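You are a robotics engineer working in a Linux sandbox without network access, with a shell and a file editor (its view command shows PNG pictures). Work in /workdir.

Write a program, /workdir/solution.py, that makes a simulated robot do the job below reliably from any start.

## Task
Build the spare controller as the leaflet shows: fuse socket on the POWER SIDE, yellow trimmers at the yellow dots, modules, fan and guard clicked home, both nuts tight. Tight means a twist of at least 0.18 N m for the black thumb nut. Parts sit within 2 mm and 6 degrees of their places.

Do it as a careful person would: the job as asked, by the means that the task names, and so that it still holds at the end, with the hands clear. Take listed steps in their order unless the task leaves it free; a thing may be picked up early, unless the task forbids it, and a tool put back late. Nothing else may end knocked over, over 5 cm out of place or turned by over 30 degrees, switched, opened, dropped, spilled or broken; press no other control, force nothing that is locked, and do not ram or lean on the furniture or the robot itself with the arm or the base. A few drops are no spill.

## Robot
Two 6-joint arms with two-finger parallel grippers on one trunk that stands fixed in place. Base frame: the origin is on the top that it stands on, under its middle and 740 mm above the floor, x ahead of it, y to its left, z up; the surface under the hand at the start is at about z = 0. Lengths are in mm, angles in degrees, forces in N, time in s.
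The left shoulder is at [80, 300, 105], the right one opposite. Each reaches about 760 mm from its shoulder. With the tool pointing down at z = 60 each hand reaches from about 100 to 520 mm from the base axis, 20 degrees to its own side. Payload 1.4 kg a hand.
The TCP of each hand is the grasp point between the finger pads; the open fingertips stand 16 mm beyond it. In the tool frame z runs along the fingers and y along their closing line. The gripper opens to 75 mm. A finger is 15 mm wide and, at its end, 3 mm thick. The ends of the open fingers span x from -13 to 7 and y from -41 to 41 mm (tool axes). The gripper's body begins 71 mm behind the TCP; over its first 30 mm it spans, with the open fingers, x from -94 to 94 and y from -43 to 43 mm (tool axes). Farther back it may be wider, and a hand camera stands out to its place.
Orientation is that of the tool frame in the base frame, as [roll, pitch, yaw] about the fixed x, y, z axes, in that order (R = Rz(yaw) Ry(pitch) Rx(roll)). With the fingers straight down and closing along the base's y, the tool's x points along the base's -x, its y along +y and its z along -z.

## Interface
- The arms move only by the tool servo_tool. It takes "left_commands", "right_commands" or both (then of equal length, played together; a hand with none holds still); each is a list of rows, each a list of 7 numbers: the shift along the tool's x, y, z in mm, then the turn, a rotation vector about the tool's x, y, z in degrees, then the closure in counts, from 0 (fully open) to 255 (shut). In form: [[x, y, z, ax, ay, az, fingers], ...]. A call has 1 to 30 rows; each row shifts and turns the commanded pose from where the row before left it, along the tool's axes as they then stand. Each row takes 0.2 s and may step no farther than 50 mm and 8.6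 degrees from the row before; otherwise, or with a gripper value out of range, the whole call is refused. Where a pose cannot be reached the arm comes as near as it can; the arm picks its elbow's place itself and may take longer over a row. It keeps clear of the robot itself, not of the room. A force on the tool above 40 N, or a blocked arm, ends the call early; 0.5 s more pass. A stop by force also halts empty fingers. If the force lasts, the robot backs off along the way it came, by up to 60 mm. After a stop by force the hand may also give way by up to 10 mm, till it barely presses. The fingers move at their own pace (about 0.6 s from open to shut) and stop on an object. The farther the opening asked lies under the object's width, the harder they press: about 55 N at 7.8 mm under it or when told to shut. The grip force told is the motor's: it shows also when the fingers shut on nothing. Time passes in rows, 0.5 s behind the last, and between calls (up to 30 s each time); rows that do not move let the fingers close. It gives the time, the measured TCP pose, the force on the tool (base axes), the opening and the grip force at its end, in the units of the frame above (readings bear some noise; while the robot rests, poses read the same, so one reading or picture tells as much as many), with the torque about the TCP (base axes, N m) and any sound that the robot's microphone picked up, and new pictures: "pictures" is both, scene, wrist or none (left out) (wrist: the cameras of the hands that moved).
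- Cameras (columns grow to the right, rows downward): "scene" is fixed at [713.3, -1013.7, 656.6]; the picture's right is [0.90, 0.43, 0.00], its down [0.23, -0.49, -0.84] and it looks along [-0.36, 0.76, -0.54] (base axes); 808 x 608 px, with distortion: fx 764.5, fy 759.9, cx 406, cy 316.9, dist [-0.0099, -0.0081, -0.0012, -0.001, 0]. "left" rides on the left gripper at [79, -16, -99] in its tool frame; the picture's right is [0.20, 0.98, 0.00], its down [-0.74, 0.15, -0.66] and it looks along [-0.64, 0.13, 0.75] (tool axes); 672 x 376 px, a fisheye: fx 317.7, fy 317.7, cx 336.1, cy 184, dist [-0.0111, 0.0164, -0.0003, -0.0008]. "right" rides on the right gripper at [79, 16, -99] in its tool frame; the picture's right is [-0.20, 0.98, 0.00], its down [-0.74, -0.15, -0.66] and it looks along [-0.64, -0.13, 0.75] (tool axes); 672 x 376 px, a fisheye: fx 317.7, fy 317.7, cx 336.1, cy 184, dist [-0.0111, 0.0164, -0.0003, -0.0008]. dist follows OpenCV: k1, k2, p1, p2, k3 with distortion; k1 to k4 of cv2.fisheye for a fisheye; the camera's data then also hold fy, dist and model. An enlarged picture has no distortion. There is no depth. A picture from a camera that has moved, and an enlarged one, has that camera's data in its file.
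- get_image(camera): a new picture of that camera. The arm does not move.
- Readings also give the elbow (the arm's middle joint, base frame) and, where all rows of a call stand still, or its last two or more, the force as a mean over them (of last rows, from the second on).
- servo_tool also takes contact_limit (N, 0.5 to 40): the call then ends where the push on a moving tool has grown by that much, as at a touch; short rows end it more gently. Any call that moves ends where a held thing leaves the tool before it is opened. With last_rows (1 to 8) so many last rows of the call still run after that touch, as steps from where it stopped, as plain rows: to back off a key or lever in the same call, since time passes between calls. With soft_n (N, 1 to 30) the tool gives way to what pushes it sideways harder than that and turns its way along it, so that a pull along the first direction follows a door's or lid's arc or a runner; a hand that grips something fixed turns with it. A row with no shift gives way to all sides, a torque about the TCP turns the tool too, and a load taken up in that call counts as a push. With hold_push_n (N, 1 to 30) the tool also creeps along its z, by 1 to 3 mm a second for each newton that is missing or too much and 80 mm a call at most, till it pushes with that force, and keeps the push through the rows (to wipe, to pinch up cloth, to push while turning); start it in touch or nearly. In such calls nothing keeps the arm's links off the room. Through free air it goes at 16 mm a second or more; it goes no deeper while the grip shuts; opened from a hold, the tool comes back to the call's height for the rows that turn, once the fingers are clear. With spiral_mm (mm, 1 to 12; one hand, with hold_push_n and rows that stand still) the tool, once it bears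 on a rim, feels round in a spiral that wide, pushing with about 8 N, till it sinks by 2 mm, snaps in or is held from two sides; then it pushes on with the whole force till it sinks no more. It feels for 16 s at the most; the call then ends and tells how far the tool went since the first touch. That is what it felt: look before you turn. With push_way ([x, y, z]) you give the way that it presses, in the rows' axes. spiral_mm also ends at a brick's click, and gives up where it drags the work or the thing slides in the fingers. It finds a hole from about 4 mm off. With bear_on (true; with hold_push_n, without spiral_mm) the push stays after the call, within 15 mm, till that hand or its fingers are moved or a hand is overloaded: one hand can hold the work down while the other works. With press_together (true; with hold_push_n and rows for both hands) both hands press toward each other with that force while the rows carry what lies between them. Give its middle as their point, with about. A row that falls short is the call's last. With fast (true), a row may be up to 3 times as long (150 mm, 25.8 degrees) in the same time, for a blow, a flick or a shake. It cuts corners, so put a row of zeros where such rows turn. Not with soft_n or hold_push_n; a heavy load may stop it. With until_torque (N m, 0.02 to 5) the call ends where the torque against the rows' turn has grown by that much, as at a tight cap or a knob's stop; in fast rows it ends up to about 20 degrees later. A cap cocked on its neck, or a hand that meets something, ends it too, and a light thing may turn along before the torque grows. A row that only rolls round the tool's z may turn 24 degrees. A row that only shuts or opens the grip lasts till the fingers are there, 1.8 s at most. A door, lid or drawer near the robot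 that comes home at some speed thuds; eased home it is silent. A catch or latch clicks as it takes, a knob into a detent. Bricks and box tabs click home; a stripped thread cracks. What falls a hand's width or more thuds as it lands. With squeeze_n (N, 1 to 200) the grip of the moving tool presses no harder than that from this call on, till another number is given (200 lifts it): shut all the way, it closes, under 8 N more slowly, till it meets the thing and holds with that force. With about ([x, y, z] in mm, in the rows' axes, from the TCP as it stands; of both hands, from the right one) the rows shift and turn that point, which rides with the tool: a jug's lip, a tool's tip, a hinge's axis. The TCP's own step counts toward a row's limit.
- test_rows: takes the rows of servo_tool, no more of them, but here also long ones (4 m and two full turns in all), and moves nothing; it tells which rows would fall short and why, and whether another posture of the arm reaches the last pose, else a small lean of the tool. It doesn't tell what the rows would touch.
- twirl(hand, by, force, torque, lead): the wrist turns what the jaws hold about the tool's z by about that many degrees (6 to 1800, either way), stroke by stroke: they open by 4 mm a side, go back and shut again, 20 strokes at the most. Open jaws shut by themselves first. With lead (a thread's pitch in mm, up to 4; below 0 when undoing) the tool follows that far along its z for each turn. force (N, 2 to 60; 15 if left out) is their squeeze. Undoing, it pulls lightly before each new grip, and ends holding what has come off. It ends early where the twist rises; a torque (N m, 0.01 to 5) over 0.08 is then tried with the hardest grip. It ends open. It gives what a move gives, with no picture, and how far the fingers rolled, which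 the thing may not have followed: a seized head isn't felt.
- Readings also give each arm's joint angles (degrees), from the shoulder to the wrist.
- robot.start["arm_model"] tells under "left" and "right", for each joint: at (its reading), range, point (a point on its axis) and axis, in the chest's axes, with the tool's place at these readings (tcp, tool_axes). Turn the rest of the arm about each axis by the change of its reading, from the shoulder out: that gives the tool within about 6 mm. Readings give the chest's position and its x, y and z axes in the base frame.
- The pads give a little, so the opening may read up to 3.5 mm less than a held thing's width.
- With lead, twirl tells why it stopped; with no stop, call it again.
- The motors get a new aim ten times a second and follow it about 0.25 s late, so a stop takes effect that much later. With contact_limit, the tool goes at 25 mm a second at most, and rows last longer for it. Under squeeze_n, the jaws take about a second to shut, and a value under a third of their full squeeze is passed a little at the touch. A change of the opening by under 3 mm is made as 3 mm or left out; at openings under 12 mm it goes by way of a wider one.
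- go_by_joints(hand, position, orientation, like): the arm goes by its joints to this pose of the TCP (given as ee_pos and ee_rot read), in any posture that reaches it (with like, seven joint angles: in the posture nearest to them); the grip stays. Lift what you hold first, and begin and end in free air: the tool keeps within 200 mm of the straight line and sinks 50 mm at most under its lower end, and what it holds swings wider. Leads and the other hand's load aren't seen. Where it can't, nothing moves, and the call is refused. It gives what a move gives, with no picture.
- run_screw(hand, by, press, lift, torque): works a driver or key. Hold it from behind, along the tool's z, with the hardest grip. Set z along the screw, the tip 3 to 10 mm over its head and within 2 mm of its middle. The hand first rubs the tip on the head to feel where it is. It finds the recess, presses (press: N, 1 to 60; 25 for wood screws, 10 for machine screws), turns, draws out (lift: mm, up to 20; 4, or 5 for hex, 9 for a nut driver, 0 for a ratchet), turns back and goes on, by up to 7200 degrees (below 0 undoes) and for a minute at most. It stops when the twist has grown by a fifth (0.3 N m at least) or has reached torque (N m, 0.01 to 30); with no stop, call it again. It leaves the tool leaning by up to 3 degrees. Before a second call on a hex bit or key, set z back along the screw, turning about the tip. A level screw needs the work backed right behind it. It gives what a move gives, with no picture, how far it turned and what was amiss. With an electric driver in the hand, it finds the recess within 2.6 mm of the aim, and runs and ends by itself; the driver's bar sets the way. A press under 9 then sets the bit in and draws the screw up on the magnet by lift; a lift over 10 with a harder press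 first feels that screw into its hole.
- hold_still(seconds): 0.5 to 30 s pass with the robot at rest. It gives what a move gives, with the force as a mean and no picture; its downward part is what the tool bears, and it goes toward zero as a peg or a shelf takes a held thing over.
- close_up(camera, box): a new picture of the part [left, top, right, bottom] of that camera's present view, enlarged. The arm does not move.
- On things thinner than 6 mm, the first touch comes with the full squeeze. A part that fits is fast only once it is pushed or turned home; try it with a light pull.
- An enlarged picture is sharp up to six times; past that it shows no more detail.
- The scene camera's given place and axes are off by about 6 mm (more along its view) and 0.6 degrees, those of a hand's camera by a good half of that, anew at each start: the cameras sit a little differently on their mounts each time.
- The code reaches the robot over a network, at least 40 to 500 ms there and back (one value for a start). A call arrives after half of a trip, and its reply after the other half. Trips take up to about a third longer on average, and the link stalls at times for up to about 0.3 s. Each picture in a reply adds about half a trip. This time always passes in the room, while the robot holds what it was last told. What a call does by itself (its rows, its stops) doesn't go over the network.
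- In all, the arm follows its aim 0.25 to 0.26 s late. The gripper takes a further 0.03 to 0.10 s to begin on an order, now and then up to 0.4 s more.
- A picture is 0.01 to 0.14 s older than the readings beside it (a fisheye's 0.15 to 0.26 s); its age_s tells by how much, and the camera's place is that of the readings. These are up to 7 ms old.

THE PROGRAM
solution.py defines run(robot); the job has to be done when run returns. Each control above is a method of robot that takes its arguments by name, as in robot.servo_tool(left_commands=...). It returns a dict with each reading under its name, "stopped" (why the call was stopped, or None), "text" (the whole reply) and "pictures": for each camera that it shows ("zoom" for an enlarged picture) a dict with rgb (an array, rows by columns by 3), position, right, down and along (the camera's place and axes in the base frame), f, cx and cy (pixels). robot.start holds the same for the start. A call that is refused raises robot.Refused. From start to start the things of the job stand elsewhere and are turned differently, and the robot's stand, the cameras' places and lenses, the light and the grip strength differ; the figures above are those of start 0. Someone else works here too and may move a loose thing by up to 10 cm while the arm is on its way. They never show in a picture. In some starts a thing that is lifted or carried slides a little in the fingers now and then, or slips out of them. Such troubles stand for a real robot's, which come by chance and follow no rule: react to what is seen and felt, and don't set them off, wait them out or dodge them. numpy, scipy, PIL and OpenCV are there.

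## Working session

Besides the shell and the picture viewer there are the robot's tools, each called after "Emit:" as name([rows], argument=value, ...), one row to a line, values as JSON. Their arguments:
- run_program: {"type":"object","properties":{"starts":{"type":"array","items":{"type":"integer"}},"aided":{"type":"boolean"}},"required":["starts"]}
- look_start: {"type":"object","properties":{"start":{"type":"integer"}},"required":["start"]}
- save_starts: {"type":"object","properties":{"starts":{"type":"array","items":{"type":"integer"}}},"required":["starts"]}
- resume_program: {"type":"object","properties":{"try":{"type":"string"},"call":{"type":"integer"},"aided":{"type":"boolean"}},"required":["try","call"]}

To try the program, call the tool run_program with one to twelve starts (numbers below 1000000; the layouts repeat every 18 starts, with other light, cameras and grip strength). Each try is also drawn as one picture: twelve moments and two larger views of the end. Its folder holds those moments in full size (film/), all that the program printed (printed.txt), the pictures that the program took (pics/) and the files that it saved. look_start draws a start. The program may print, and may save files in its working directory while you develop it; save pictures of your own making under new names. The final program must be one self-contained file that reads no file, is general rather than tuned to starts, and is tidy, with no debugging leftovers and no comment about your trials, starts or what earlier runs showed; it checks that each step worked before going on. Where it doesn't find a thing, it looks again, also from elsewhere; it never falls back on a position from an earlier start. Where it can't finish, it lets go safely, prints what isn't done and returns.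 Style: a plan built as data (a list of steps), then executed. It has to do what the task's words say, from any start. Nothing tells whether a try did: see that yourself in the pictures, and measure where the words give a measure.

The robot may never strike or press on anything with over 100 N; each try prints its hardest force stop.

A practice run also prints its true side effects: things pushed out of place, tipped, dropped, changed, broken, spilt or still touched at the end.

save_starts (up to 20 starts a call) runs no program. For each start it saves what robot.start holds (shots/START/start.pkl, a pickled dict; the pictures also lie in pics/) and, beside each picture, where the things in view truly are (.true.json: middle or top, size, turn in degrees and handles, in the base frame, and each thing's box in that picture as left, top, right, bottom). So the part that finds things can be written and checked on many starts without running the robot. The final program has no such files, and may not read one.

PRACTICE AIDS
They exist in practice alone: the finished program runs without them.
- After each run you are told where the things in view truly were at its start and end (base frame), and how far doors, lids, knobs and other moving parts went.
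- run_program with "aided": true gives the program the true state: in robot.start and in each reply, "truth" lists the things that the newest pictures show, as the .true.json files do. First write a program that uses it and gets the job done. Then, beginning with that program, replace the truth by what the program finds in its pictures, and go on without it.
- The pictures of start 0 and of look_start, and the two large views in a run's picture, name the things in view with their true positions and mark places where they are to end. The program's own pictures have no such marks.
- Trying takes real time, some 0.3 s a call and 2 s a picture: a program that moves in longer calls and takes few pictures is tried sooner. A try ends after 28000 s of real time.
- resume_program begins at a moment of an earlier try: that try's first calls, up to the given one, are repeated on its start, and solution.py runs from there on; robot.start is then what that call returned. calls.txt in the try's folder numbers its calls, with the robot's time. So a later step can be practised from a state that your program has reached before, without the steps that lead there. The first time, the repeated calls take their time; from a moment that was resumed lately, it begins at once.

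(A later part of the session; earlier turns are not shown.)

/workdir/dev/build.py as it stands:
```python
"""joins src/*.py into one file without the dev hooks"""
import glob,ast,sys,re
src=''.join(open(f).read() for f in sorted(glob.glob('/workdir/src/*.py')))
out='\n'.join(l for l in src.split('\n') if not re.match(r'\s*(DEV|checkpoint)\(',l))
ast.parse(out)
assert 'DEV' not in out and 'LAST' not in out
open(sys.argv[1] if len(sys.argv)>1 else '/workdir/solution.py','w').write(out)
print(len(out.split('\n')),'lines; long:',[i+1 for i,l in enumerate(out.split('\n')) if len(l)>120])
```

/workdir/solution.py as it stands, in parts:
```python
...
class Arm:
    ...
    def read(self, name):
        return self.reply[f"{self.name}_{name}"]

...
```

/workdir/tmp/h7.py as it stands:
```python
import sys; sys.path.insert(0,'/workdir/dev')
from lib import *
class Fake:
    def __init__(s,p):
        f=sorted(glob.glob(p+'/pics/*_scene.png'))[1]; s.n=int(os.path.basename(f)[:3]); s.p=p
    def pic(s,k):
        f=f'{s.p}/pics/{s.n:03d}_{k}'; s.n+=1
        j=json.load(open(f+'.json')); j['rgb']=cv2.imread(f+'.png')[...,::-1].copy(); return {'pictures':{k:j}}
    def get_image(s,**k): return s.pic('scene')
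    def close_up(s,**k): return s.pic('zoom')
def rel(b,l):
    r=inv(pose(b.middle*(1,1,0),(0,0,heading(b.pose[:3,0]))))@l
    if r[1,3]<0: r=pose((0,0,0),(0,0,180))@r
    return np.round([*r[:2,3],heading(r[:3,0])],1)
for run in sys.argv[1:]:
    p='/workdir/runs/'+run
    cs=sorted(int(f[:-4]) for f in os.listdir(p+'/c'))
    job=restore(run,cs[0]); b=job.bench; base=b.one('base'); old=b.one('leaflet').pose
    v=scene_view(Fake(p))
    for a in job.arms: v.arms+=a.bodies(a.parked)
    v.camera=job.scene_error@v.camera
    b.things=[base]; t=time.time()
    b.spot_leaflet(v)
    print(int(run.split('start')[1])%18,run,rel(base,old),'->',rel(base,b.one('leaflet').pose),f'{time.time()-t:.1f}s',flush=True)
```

```bash
cd /workdir && (timeout 100 python tmp/h7.py 054_start141 054_start142 054_start143 > tmp/o1.txt 2>&1 &
timeout 100 python tmp/h7.py 054_start145 045_start80 054_start147 > tmp/o2.txt 2>&1; wait); cat tmp/o1.txt tmp/o2.txt; python dev/build.py; python -m pyflakes solution.py 2>&1 | head; grep -n -i "DEV\b\|checkpoint\|open(\|pickle\|truth\|trial\|earlier\|TODO\|debug\|print(" solution.py; diff tmp/solution_060.py solution.py
```

```text
15 054_start141 [ 43.6 223.   -1. ] -> [ 43.6 223.   -1. ] 3.8s
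16 054_start142 [  2.5 215.   -2.4] -> [  2.5 215.   -2.4] 4.0s
17 054_start143 [ -0.1 224.4   0.1] -> [ -0.1 224.4   0.1] 3.8s
1 054_start145 [ -0.2 227.2   0.7] -> [ -0.2 227.2   0.7] 3.8s
8 045_start80 [-23.  216.7  -2.8] -> [-22.8 216.7  -2.8] 3.9s
3 054_start147 [ 12.8 233.9   1.2] -> [ 12.8 233.9   1.2] 4.1s
2445 lines; long: []
python3.13: No module named pyflakes
2415:                print(f"{title}: {trouble}")
2444:    print("Not done: " + ", ".join(step.title for step in left) if left else "The controller is built.")
8a9
> from copy import copy
324a326
>     propped: tuple = ()     # how it may lean on other things
344,346c346,348
<     def attitudes(self, step):
<         """Every way in which it may rest, turned in such steps."""
<         return [spin(z=yaw) @ rest for number, rest in enumerate([*self.rests, *self.fallen])
---
>     def attitudes(self, step, lean=np.eye(4)):
>         """Every way in which it may rest with this lean, turned in such steps."""
>         return [spin(z=yaw) @ lean @ rest for number, rest in enumerate([*self.rests, *self.fallen])
358a361,365
> def aslant(angle, ways):
>     """Leans by an angle, toward so many sides."""
>     return tuple(spin(*carry(spin(z=360 * way / ways), (angle, 0, 0))) for way in range(ways))
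> 
> 
359a367
> BLOCK = dict(symmetry=2, lying=ON_FLANK, fallen=ON_END + ON_HEAD, propped=aslant(25, 6))
365c373
<     Kind("board", BOARD, "board", floor=BOARD_TOP, pinches=(
---
>     Kind("board", BOARD, "board", propped=aslant(8, 6) + aslant(26, 8) + aslant(47, 2), floor=BOARD_TOP, pinches=(
368c376
<          fallen=tuple(spin(x=angle) for angle in (94, -94, 125, 180)), lean=10, pinches=(
---
>          fallen=tuple(spin(x=angle) for angle in (94, -94, 125, 180)), propped=aslant(25, 6), lean=10, pinches=(
372c380
<     Kind("radio", RADIO, "navy", 2, lying=ON_FLANK, fallen=ON_END + ON_HEAD, lean=8, pinches=(
---
>     Kind("radio", RADIO, "navy", **BLOCK, lean=8, pinches=(
376c384
<     Kind("terminal block", TERMINAL, "green", 2, lying=ON_FLANK, fallen=ON_END + ON_HEAD, lean=6, pinches=(
---
>     Kind("terminal block", TERMINAL, "green", **BLOCK, lean=6, pinches=(
379c387
<     Kind("fuse", FUSE, "red", 2, lying=ON_FLANK, fallen=ON_END + ON_HEAD, lean=6, pinches=(
---
>     Kind("fuse", FUSE, "red", **BLOCK, lean=6, pinches=(
382c390,391
<     Kind("hood", HOOD, "blue", 2, floor=HOOD_TOP, pinches=crosswise(28.3, 9, (36.5, 44))),
---
>     Kind("hood", HOOD, "blue", 2, propped=aslant(12, 6) + aslant(28, 8), floor=HOOD_TOP,
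>          pinches=crosswise(28.3, 9, (36.5, 44))),
787a797,807
>     def filtered(self, kind):
>         """The view in which to look for a kind of part: for a green one, the board is made grey."""
>         if kind.key != "green":
>             return self
>         own = np.uint8(self.painted("green") > self.painted("board") + 0.05)
>         board = self.covered(["board"]) & (cv2.morphologyEx(own, cv2.MORPH_OPEN, np.ones((7, 7))) == 0)
>         view = copy(self)
>         view.rgb, view.blurs = self.rgb.copy(), {}
>         view.rgb[board] = self.rgb[board].mean(1, keepdims=True)
>         return view
> 
790c810
<         alike = "other", kind.key, {"green": "board", "white": "metal"}.get(kind.key)
---
>         alike = "other", kind.key, {"white": "metal"}.get(kind.key)
924c944
<         """For a stack of joints: how far the hand keeps from the arm's foot, upper arm and axis."""
---
>         """For a stack of joints: how far the hand keeps from both arms' feet, and from its own upper arm and axis."""
927c947,948
<         foot = norm(np.maximum(abs(carry(frames[-1], middles) - self.foot) - (42, 116, 76), 0), axis=2)
---
>         own, other = (norm(np.maximum(abs(carry(frames[-1], middles) - foot) - (42, 116, 76), 0), axis=2)
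>                       for foot in (self.foot, self.foot * (1, -1, 1)))
929c950
<         return np.minimum((np.minimum(foot, upper - 35) - HAND_BALLS[:, 3]).min(1) - 4,
---
>         return np.minimum((np.min([own, other - 12, upper - 35], 0) - HAND_BALLS[:, 3]).min(1) - 4,
937,939c958,960
<         folded = (leeway > 0) & (stack[:, 2] > 95)
<         if folded.any():
<             leeway[folded] = np.minimum(leeway[folded], self.elbowroom(stack[folded]) / 2)
---
>         cramped = (leeway > 0) & ((stack[:, 2] > 95) | (mirrored[:, 0] < -65))
>         if cramped.any():
>             leeway[cramped] = np.minimum(leeway[cramped], self.elbowroom(stack[cramped]) / 2)
1180c1201
<         propped = thing.kind.name == "board" and (gap > 3 or level > 0)
---
>         propped = {"board": gap > 3 or level > 0, "hood": level > 0 and frame[2, 2] < 0.99}.get(thing.kind.name)
1229c1250,1251
<         radius, fits = kind.shape.radius, []
---
>         view, radius, fits = view.filtered(kind), kind.shape.radius, []
>         step = 15 if radius < 45 else 7.5
1237,1238c1259
<             attitudes = kind.attitudes(15 if radius < 45 else 7.5)
<             guesses = [kind.resting(each, point, level) for each in attitudes]
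---
>             guesses = [kind.resting(each, point, level) for each in kind.attitudes(step)]
1243,1245c1264,1266
<             if close and fit.score < 0.65 and fit.paints > 0.3 and (kind.lying or kind.name == "board"):
<                 leans = [spin(z=way) @ spin(x=25 if kind.lying else 8) @ spin(z=-way) for way in range(0, 360, 60)]
<                 guesses = [kind.resting(lean @ each, point, level) for lean in leans for each in attitudes]
---
>             if close and kind.propped and fit.score < 0.65 and (fit.paints > 0.3 or radius > 45):
>                 guesses = [kind.resting(each, point, level)
>                            for lean in kind.propped for each in kind.attitudes(step, lean)]
1266c1287,1296
<         """The leaflet leans somewhere along a long side of the base."""
---
>         """The leaflet leans somewhere along a long side of the base, and its lower edge borders the bench."""
>         def footing(frame):
>             along = np.arange(-238, 240, 4)
>             strips = [np.outer(along, (1, 0, 0))[:, None] + np.outer((4, 7, 10), way)
>                       for way in ((0, -1, 0), (0, 0.45, 0.89))]
>             before, behind = (likeness(view.tones_at(view.project(carry(frame, strip))), PAINT["bench"]).mean(1)
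>                               for strip in strips)
>             worth = np.select([abs(along) < 180, abs(along) < 210], [1, 5], -5)
>             return max(worth @ np.maximum(before - behind, 0) / worth[worth > 0].sum(), 0)
> 
1271,1273c1301,1304
<                    for x in (-40, 0, 40) for y in range(190, 260, 20)]
<         fit = max((view.refine(LEAFLET, guess, (20, 20, 0.1, 0.1, 0.1, 5), 20, 200) for guess in guesses),
<                   key=lambda fit: fit.evidence)
---
>                    for x in range(-40, 60, 20) for y in range(190, 260, 20)]
>         fit = max((view.refine(LEAFLET, guess, (20, 20, 0.1, 0.1, 0.1, 5), reach, 200)
>                    for guess in guesses for reach in (8, 20)),
>                   key=lambda fit: fit.evidence * (0.2 + footing(fit.pose)))
1877a1909
>         view = view.filtered(kind)
```

```bash
cd /workdir && cp solution.py tmp/solution_063.py && cp -r src tmp/src_063 && python -c "import ast;ast.parse(open('solution.py').read());import solution;print('ok')" && rm -rf __pycache__; df -h /workdir | tail -1
```

```text
ok
/dev/vda        252G   29G   54G  35% /
```

Emit:
run_program(starts=[154,159,161,162,164,165,168,170,176,185])

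```text
start 154: the program ran to its end; ended at 2590 s after 1028 calls; force stops 0; side effects: none; picture: runs/063_start154/film.png
truly, at the start (base frame, mm): circuit board middle [306.0, 707.0, 15.0], turned 91.0 degrees; blue hood middle [472.0, 662.0, 23.0], turned -127.0 degrees; motor driver middle [218.0, 181.0, 8.0], turned -75.0 degrees; motor driver middle [559.0, 39.0, 8.0], turned 113.0 degrees; motor driver middle [277.0, 300.0, 12.0], turned 39.0 degrees; motor driver middle [401.0, 134.0, 8.0], turned 149.0 degrees; motor driver middle [195.0, 7.0, 8.0], turned 140.0 degrees; red fuse middle [230.0, 242.0, 4.0], turned -11.0 degrees; terminal block middle [406.0, 281.0, 7.0], turned 169.0 degrees; radio module middle [168.0, 101.0, 8.0], turned 58.0 degrees; black fan middle [436.0, 207.0, 10.0], turned 172.0 degrees; white fan guard middle [393.0, 34.0, 5.0], turned 98.0 degrees; black thumb nut middle [416.0, 496.0, 8.0], turned -156.0 degrees; black thumb nut middle [464.0, 320.0, 8.0], turned 21.0 degrees; o-shaped letter middle [430.0, -235.0, 9.0], turned -70.0 degrees; e-shaped letter middle [345.0, -235.0, 9.0], turned -115.0 degrees
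truly, at the end (base frame, mm): circuit board middle [295.0, 350.0, 20.0], turned -90.0 degrees; blue hood middle [295.0, 351.0, 38.0], turned -90.0 degrees; motor driver middle [322.0, 298.0, 24.0], turned -90.0 degrees; motor driver middle [322.0, 402.0, 24.0], turned -90.0 degrees; motor driver middle [322.0, 350.0, 24.0], turned -90.0 degrees; red fuse middle [262.0, 396.0, 24.0], turned -90.0 degrees; terminal block middle [260.0, 350.0, 23.0], turned 90.0 degrees; black fan middle [295.0, 351.0, 61.0], turned 180.0 degrees; white fan guard middle [295.0, 351.0, 69.0], turned 180.0 degrees; black thumb nut middle [295.0, 282.0, 58.0], turned 17.0 degrees; black thumb nut middle [295.0, 418.0, 58.0], turned 92.0 degrees
radio: the left arm was stopped: stopped in row 23 (left hand): the held thing left the tool; the commanded pose is now the measured one
fuse: the fuse does not sit in its place
The controller is built.

start 159: the program ran to its end; ended at 2464 s after 1187 calls; force stops 0; side effects: none; picture: runs/063_start159/film.png
truly, at the start (base frame, mm): circuit board middle [166.0, -94.0, 20.0], turned -20.0 degrees; blue hood middle [377.0, 158.0, 23.0], turned -160.0 degrees; motor driver middle [438.0, -413.0, 8.0], turned 84.0 degrees; motor driver middle [455.0, -605.0, 8.0], turned 144.0 degrees; motor driver middle [511.0, -538.0, 8.0], turned 147.0 degrees; motor driver middle [348.0, -378.0, 8.0], turned 84.0 degrees; motor driver middle [593.0, -585.0, 8.0], turned 130.0 degrees; red fuse middle [374.0, -543.0, 4.0], turned -4.0 degrees; terminal block middle [381.0, -286.0, 11.0], turned 170.0 degrees; radio module middle [670.0, -512.0, 8.0], turned -37.0 degrees; black fan middle [559.0, -292.0, 10.0], turned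 -97.0 degrees; white fan guard middle [660.0, -401.0, 5.0], turned -22.0 degrees; black thumb nut middle [470.0, -123.0, 8.0], turned 57.0 degrees; black thumb nut middle [486.0, -187.0, 8.0], turned 75.0 degrees; leaflet middle [644.0, -62.0, 133.0], turned -47.0 degrees
truly, at the end (base frame, mm): blue hood middle [385.0, -250.0, 38.0], turned -45.0 degrees; black fan middle [385.0, -250.0, 61.0], turned -135.0 degrees; white fan guard middle [385.0, -250.0, 69.0], turned -45.0 degrees; black thumb nut middle [337.0, -203.0, 58.0], turned -126.0 degrees; black thumb nut middle [433.0, -299.0, 58.0], turned 62.0 degrees
driver 1: the right arm was stopped: stopped in row 5 (right hand): the held thing left the tool; the commanded pose is now the measured one
driver 1: the driver has slipped
The controller is built.

start 161: the program ran to its end; ended at 2131 s after 1061 calls; force stops 0; side effects: none; picture: runs/063_start161/film.png
truly, at the start (base frame, mm): circuit board middle [168.0, -2.0, 20.0], turned -146.0 degrees; blue hood middle [301.0, 100.0, 23.0], turned -46.0 degrees; motor driver middle [529.0, -195.0, 8.0], turned -3.0 degrees; motor driver middle [663.0, -490.0, 8.0], turned -113.0 degrees; motor driver middle [611.0, -163.0, 8.0], turned 2.0 degrees; motor driver middle [462.0, -58.0, 8.0], turned -29.0 degrees; motor driver middle [387.0, -169.0, 12.0], turned -47.0 degrees; red fuse middle [360.0, -433.0, 4.0], turned -163.0 degrees; terminal block middle [524.0, -456.0, 7.0], turned -110.0 degrees; radio module middle [467.0, -442.0, 8.0], turned 129.0 degrees; black fan middle [614.0, -252.0, 10.0], turned -158.0 degrees; white fan guard middle [707.0, -401.0, 5.0], turned 132.0 degrees; black thumb nut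 middle [499.0, -150.0, 8.0], turned 140.0 degrees; black thumb nut middle [566.0, -118.0, 8.0], turned 113.0 degrees; leaflet middle [611.0, 45.0, 133.0], turned -45.0 degrees; l-shaped letter middle [718.0, -562.0, 9.0], turned 125.0 degrees
truly, at the end (base frame, mm): circuit board middle [385.0, -180.0, 20.0], turned -45.0 degrees; blue hood middle [385.0, -181.0, 38.0], turned -45.0 degrees; motor driver middle [404.0, -161.0, 24.0], turned -46.0 degrees; motor driver middle [422.0, -179.0, 24.0], turned -45.0 degrees; motor driver middle [386.0, -142.0, 24.0], turned -45.0 degrees; motor driver middle [368.0, -124.0, 24.0], turned -45.0 degrees; black fan middle [385.0, -181.0, 61.0], turned -135.0 degrees; white fan guard middle [385.0, -181.0, 69.0], turned 135.0 degrees; black thumb nut middle [433.0, -228.0, 58.0], turned -84.0 degrees; black thumb nut middle [337.0, -132.0, 58.0], turned 85.0 degrees; blue motor plate middle [-211.0, 298.0, 6.0], turned -49.0 degrees; stepper motor middle [-123.0, 228.0, 36.0], turned 55.0 degrees
The controller is built.

start 162: the program ran to its end; ended at 2632 s after 1192 calls; force stops 0; side effects: none; picture: runs/063_start162/film.png
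truly, at the start (base frame, mm): circuit board middle [185.0, -197.0, 10.0], turned 51.0 degrees; blue hood middle [299.0, 84.0, 23.0], turned 129.0 degrees; motor driver middle [565.0, -261.0, 8.0], turned 27.0 degrees; motor driver middle [651.0, -318.0, 8.0], turned 49.0 degrees; motor driver middle [757.0, -340.0, 8.0], turned -166.0 degrees; motor driver middle [428.0, -218.0, 12.0], turned -117.0 degrees; motor driver middle [378.0, -226.0, 12.0], turned -53.0 degrees; red fuse middle [318.0, -395.0, 4.0], turned 168.0 degrees; terminal block middle [402.0, -76.0, 7.0], turned -18.0 degrees; radio module middle [385.0, -460.0, 8.0], turned 175.0 degrees; black fan middle [570.0, -146.0, 10.0], turned 113.0 degrees; white fan guard middle [644.0, -247.0, 5.0], turned 147.0 degrees; black thumb nut middle [465.0, -36.0, 8.0], turned -20.0 degrees; black thumb nut middle [393.0, -315.0, 8.0], turned 164.0 degrees; leaflet middle [611.0, 45.0, 133.0], turned -45.0 degrees; l-shaped letter middle [718.0, -562.0, 9.0], turned 125.0 degrees
truly, at the end (base frame, mm): circuit board middle [385.0, -179.0, 20.0], turned -45.0 degrees; blue hood middle [384.0, -180.0, 38.0], turned 135.0 degrees; motor driver middle [404.0, -160.0, 24.0], turned -45.0 degrees; motor driver middle [423.0, -179.0, 24.0], turned -45.0 degrees; motor driver middle [441.0, -197.0, 24.0], turned -45.0 degrees; motor driver middle [386.0, -142.0, 24.0], turned -45.0 degrees; terminal block middle [360.0, -204.0, 23.0], turned -45.0 degrees; black fan middle [384.0, -180.0, 61.0], turned 135.0 degrees; white fan guard middle [384.0, -180.0, 69.0], turned -135.0 degrees; black thumb nut middle [337.0, -132.0, 58.0], turned 98.0 degrees; black thumb nut middle [433.0, -228.0, 58.0], turned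 -35.0 degrees; leaflet middle [-192.0, 558.0, 133.0], turned -45.0 degrees; blue motor plate middle [-211.0, 298.0, 6.0], turned -49.0 degrees; roller base middle [-375.0, 375.0, 51.0], turned -45.0 degrees; stepper motor middle [-123.0, 228.0, 36.0], turned 55.0 degrees
board: the fingers missed the driver
The controller is built.

start 164: the program ran to its end; ended at 2683 s after 1309 calls; force stops 0; side effects: none; picture: runs/063_start164/film.png
truly, at the start (base frame, mm): circuit board middle [143.0, -91.0, 16.0], turned 161.0 degrees; blue hood middle [296.0, 50.0, 23.0], turned -52.0 degrees; motor driver middle [429.0, -450.0, 8.0], turned 23.0 degrees; motor driver middle [671.0, -261.0, 8.0], turned 119.0 degrees; motor driver middle [651.0, -349.0, 8.0], turned -81.0 degrees; motor driver middle [306.0, -196.0, 8.0], turned -9.0 degrees; motor driver middle [345.0, -298.0, 8.0], turned 34.0 degrees; red fuse middle [506.0, -180.0, 4.0], turned 121.0 degrees; terminal block middle [290.0, -271.0, 7.0], turned 2.0 degrees; radio module middle [511.0, -587.0, 8.0], turned 111.0 degrees; black fan middle [635.0, -211.0, 10.0], turned -153.0 degrees; white fan guard middle [682.0, -441.0, 5.0], turned -52.0 degrees; black thumb nut middle [419.0, -53.0, 8.0], turned -29.0 degrees; black thumb nut middle [577.0, -123.0, 8.0], turned 17.0 degrees; leaflet middle [617.0, 36.0, 133.0], turned -46.0 degrees; l-shaped letter middle [718.0, -562.0, 9.0], turned 125.0 degrees
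truly, at the end (base frame, mm): circuit board middle [385.0, -180.0, 20.0], turned -45.0 degrees; blue hood middle [385.0, -181.0, 38.0], turned -45.0 degrees; motor driver middle [386.0, -142.0, 24.0], turned -45.0 degrees; motor driver middle [422.0, -179.0, 24.0], turned -46.0 degrees; red fuse middle [329.0, -170.0, 24.0], turned 134.0 degrees; black fan middle [385.0, -181.0, 61.0], turned -45.0 degrees; white fan guard middle [385.0, -181.0, 69.0], turned -135.0 degrees; black thumb nut middle [433.0, -228.0, 58.0], turned 146.0 degrees; black thumb nut middle [337.0, -132.0, 58.0], turned 176.0 degrees; stepper motor middle [-123.0, 228.0, 36.0], turned 55.0 degrees
driver 1: the fingers missed the driver
fuse: the right arm was stopped: out of reach
The controller is built.

start 165: the program ran to its end; ended at 2298 s after 1073 calls; force stops 1, the hardest at 42 N; side effects: none; picture: runs/063_start165/film.png
truly, at the start (base frame, mm): circuit board middle [105.0, 568.0, 10.0], turned -6.0 degrees; blue hood middle [404.0, 720.0, 23.0], turned -71.0 degrees; motor driver middle [164.0, 317.0, 8.0], turned 135.0 degrees; motor driver middle [445.0, 112.0, 8.0], turned -136.0 degrees; motor driver middle [479.0, 258.0, 8.0], turned -130.0 degrees; motor driver middle [137.0, 254.0, 8.0], turned 169.0 degrees; motor driver middle [165.0, 52.0, 8.0], turned -112.0 degrees; red fuse middle [134.0, 428.0, 4.0], turned 90.0 degrees; terminal block middle [309.0, 381.0, 16.0], turned 76.0 degrees; radio module middle [182.0, 239.0, 8.0], turned -28.0 degrees; black fan middle [432.0, 337.0, 10.0], turned 70.0 degrees; white fan guard middle [389.0, 193.0, 5.0], turned 84.0 degrees; black thumb nut middle [433.0, 526.0, 8.0], turned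 -2.0 degrees; black thumb nut middle [429.0, 469.0, 8.0], turned 171.0 degrees; routed sign board middle [295.0, -400.0, 9.0], turned -90.0 degrees; o-shaped letter middle [430.0, -135.0, 9.0], turned -70.0 degrees
truly, at the end (base frame, mm): circuit board middle [222.0, 436.0, 23.0], turned -62.0 degrees; blue hood middle [404.0, 720.0, 23.0], turned -71.0 degrees; motor driver middle [221.0, 495.0, 27.0], turned -62.0 degrees; motor driver middle [257.0, 426.0, 33.0], turned -62.0 degrees; motor driver middle [233.0, 472.0, 29.0], turned -62.0 degrees; motor driver middle [245.0, 449.0, 31.0], turned -62.0 degrees; motor driver middle [269.0, 403.0, 35.0], turned -62.0 degrees; red fuse middle [169.0, 540.0, 11.0], turned 122.0 degrees; terminal block middle [191.0, 420.0, 21.0], turned -62.0 degrees; radio module middle [215.0, 380.0, 24.0], turned 119.0 degrees; black fan middle [432.0, 337.0, 10.0], turned 70.0 degrees; white fan guard middle [389.0, 193.0, 5.0], turned 84.0 degrees; black thumb nut middle [433.0, 526.0, 8.0], turned -2.0 degrees; black thumb nut middle [429.0, 469.0, 8.0], turned 171.0 degrees
board: the fingers missed the terminal block
driver 1: the driver is not where it was
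fuse: the fuse does not sit in its place
fuse: the fuse has slipped
fuse: the fuse does not lie where it seems to
fuse: the fingers missed the fuse
fuse: the fuse is not where it was
fuse: the fuse does not lie where it seems to
fuse: the fuse does not lie where it seems to
fuse: the fingers missed the fuse
fuse: the board is not where it was
fuse: the board is not where it was
Not done: fuse, hood, fan, guard, nut 1, nut 2

start 168: the program ran to its end; ended at 2337 s after 1125 calls; force stops 0; side effects: none; picture: runs/063_start168/film.png
truly, at the start (base frame, mm): circuit board middle [159.0, 655.0, 10.0], turned -82.0 degrees; blue hood middle [414.0, 862.0, 23.0], turned 74.0 degrees; motor driver middle [419.0, 338.0, 8.0], turned 144.0 degrees; motor driver middle [378.0, 264.0, 8.0], turned -99.0 degrees; motor driver middle [383.0, 555.0, 8.0], turned -51.0 degrees; motor driver middle [280.0, 500.0, 12.0], turned 84.0 degrees; motor driver middle [373.0, 139.0, 8.0], turned -50.0 degrees; red fuse middle [104.0, 430.0, 4.0], turned 59.0 degrees; terminal block middle [465.0, 621.0, 7.0], turned -151.0 degrees; radio module middle [205.0, 180.0, 8.0], turned 169.0 degrees; black fan middle [376.0, 419.0, 10.0], turned -69.0 degrees; white fan guard middle [478.0, 200.0, 5.0], turned 88.0 degrees; black thumb nut middle [389.0, 613.0, 8.0], turned 41.0 degrees; black thumb nut middle [474.0, 510.0, 8.0], turned 98.0 degrees; routed sign board middle [295.0, -300.0, 9.0], turned -90.0 degrees; leaflet middle [599.0, -300.0, 133.0], turned -90.0 degrees
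truly, at the end (base frame, mm): circuit board middle [296.0, 549.0, 20.0], turned -90.0 degrees; blue hood middle [294.0, 549.0, 38.0], turned 90.0 degrees; motor driver middle [323.0, 549.0, 24.0], turned -90.0 degrees; motor driver middle [323.0, 523.0, 24.0], turned -90.0 degrees; motor driver middle [323.0, 575.0, 24.0], turned -90.0 degrees; motor driver middle [323.0, 497.0, 24.0], turned -90.0 degrees; red fuse middle [262.0, 595.0, 23.0], turned 89.0 degrees; terminal block middle [261.0, 549.0, 23.0], turned -91.0 degrees; black fan middle [294.0, 549.0, 61.0], turned 0.0 degrees; white fan guard middle [294.0, 549.0, 69.0], turned 180.0 degrees; black thumb nut middle [295.0, 482.0, 58.0], turned 101.0 degrees; black thumb nut middle [295.0, 618.0, 58.0], turned -88.0 degrees
fuse: the fuse does not sit in its place
fuse: the left arm was stopped: stopped in row 6 (left hand): the held thing left the tool; the commanded pose is now the measured one
The controller is built.

start 170: the program ran to its end; ended at 2267 s after 1056 calls; force stops 0; side effects: none; picture: runs/063_start170/film.png
truly, at the start (base frame, mm): circuit board middle [176.0, -143.0, 10.0], turned 172.0 degrees; blue hood middle [323.0, 38.0, 23.0], turned -42.0 degrees; motor driver middle [665.0, -216.0, 8.0], turned -120.0 degrees; motor driver middle [502.0, -249.0, 8.0], turned 70.0 degrees; motor driver middle [495.0, -444.0, 8.0], turned -164.0 degrees; motor driver middle [386.0, -138.0, 12.0], turned -54.0 degrees; motor driver middle [448.0, -104.0, 8.0], turned 122.0 degrees; red fuse middle [382.0, -368.0, 4.0], turned 6.0 degrees; terminal block middle [715.0, -301.0, 7.0], turned -134.0 degrees; radio module middle [742.0, -390.0, 8.0], turned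 60.0 degrees; black fan middle [580.0, -218.0, 10.0], turned 136.0 degrees; white fan guard middle [739.0, -186.0, 5.0], turned -134.0 degrees; black thumb nut middle [407.0, -52.0, 8.0], turned 1.0 degrees; black thumb nut middle [495.0, -73.0, 8.0], turned 8.0 degrees; leaflet middle [577.0, 59.0, 133.0], turned -46.0 degrees; l-shaped letter middle [718.0, -562.0, 9.0], turned 125.0 degrees
truly, at the end (base frame, mm): circuit board middle [385.0, -179.0, 20.0], turned -45.0 degrees; blue hood middle [384.0, -181.0, 38.0], turned 135.0 degrees; motor driver middle [423.0, -179.0, 24.0], turned -45.0 degrees; motor driver middle [386.0, -142.0, 24.0], turned -45.0 degrees; motor driver middle [404.0, -160.0, 24.0], turned -45.0 degrees; motor driver middle [368.0, -124.0, 24.0], turned -45.0 degrees; terminal block middle [360.0, -204.0, 23.0], turned -45.0 degrees; radio module middle [395.0, -235.0, 22.0], turned -44.0 degrees; black fan middle [384.0, -181.0, 61.0], turned 135.0 degrees; white fan guard middle [384.0, -181.0, 69.0], turned -135.0 degrees; black thumb nut middle [337.0, -132.0, 58.0], turned -76.0 degrees; black thumb nut middle [433.0, -228.0, 58.0], turned -44.0 degrees; leaflet middle [-192.0, 558.0, 133.0], turned -45.0 degrees; stepper motor middle [-123.0, 228.0, 36.0], turned 55.0 degrees
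radio: the fingers missed the radio
The controller is built.

start 176: the program ran to its end; ended at 2403 s after 1125 calls; force stops 0; side effects: none; picture: runs/063_start176/film.png
truly, at the start (base frame, mm): circuit board middle [103.0, -90.0, 17.0], turned -162.0 degrees; blue hood middle [260.0, 125.0, 23.0], turned -171.0 degrees; motor driver middle [362.0, -113.0, 8.0], turned -66.0 degrees; motor driver middle [501.0, -565.0, 8.0], turned -64.0 degrees; motor driver middle [403.0, -551.0, 8.0], turned -137.0 degrees; motor driver middle [448.0, -376.0, 8.0], turned -61.0 degrees; motor driver middle [694.0, -363.0, 8.0], turned -62.0 degrees; red fuse middle [273.0, -441.0, 4.0], turned -2.0 degrees; terminal block middle [542.0, -238.0, 7.0], turned -94.0 degrees; radio module middle [543.0, -650.0, 8.0], turned 176.0 degrees; black fan middle [621.0, -259.0, 10.0], turned 63.0 degrees; white fan guard middle [725.0, -443.0, 5.0], turned 79.0 degrees; black thumb nut middle [486.0, -215.0, 8.0], turned 41.0 degrees; black thumb nut middle [494.0, -307.0, 8.0], turned 121.0 degrees; leaflet middle [611.0, -26.0, 133.0], turned -45.0 degrees
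truly, at the end (base frame, mm): circuit board middle [385.0, -251.0, 20.0], turned -46.0 degrees; blue hood middle [384.0, -251.0, 38.0], turned 135.0 degrees; motor driver middle [368.0, -194.0, 24.0], turned -46.0 degrees; motor driver middle [404.0, -232.0, 24.0], turned -45.0 degrees; terminal block middle [360.0, -275.0, 23.0], turned 135.0 degrees; black fan middle [384.0, -251.0, 61.0], turned -45.0 degrees; white fan guard middle [384.0, -251.0, 69.0], turned -135.0 degrees; black thumb nut middle [337.0, -203.0, 58.0], turned 8.0 degrees; black thumb nut middle [433.0, -299.0, 58.0], turned -97.0 degrees
driver 3: the fingers missed the driver
fuse: the fingers missed the fuse
The controller is built.

start 185: the program ran to its end; ended at 3872 s after 1724 calls; force stops 0; side effects: none; picture: runs/063_start185/film.png
truly, at the start (base frame, mm): circuit board middle [264.0, 391.0, 16.0], turned 106.0 degrees; blue hood middle [475.0, 376.0, 23.0], turned 6.0 degrees; motor driver middle [192.0, 124.0, 8.0], turned -67.0 degrees; motor driver middle [574.0, -273.0, 8.0], turned -57.0 degrees; motor driver middle [145.0, -20.0, 8.0], turned -90.0 degrees; motor driver middle [570.0, -200.0, 8.0], turned -74.0 degrees; red fuse middle [204.0, -108.0, 4.0], turned 108.0 degrees; terminal block middle [309.0, -318.0, 7.0], turned -177.0 degrees; radio module middle [153.0, -183.0, 8.0], turned -106.0 degrees; black fan middle [453.0, -76.0, 10.0], turned -30.0 degrees; white fan guard middle [402.0, -179.0, 5.0], turned 89.0 degrees; black thumb nut middle [395.0, 165.0, 8.0], turned 166.0 degrees; black thumb nut middle [392.0, 74.0, 8.0], turned -78.0 degrees; t-shaped letter middle [345.0, -455.0, 9.0], turned 175.0 degrees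; l-shaped letter middle [260.0, -455.0, 9.0], turned 80.0 degrees; o-shaped letter middle [430.0, -535.0, 9.0], turned -70.0 degrees
truly, at the end (base frame, mm): circuit board middle [295.0, 50.0, 20.0], turned -90.0 degrees; blue hood middle [295.0, 50.0, 39.0], turned -91.0 degrees; black fan middle [453.0, -76.0, 10.0], turned -30.0 degrees; white fan guard middle [402.0, -179.0, 5.0], turned 89.0 degrees; black thumb nut middle [395.0, 165.0, 8.0], turned 166.0 degrees; black thumb nut middle [392.0, 74.0, 8.0], turned -78.0 degrees
driver 3: the driver has slipped
fan: the fan is not to be made out
fan: the fan is not to be made out
fan: the fan is not to be made out
fan: the fan is not to be made out
fan: the fan is not to be made out
fan: the fan is not to be made out
fan: the fan is not where it was
fan: the fan is not to be made out
fan: the fan is not where it was
fan: the fan is not to be made out
Not done: fan, guard, nut 1, nut 2
```

```bash
cd /workdir; ls runs/063_start185 runs/063_start185/film; ls runs/063_start185/pics | wc -l; tail -5 runs/063_start185/calls.txt
```

```text
runs/063_start185:
calls.txt
film
film.png
pics
printed.txt
solution.py

runs/063_start185/film:
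00_0s.png
01_273s.png
02_1217s.png
03_2285s.png
04_2663s.png
05_2907s.png
06_3105s.png
07_3453s.png
08_3539s.png
09_3601s.png
10_3745s.png
11_3872s.png
1456
1720 3858.2 s servo_tool
1721 3859.4 s go_by_joints
1722 3859.9 s close_up
1723 3867.3 s servo_tool
1724 3871.2 s servo_tool
```

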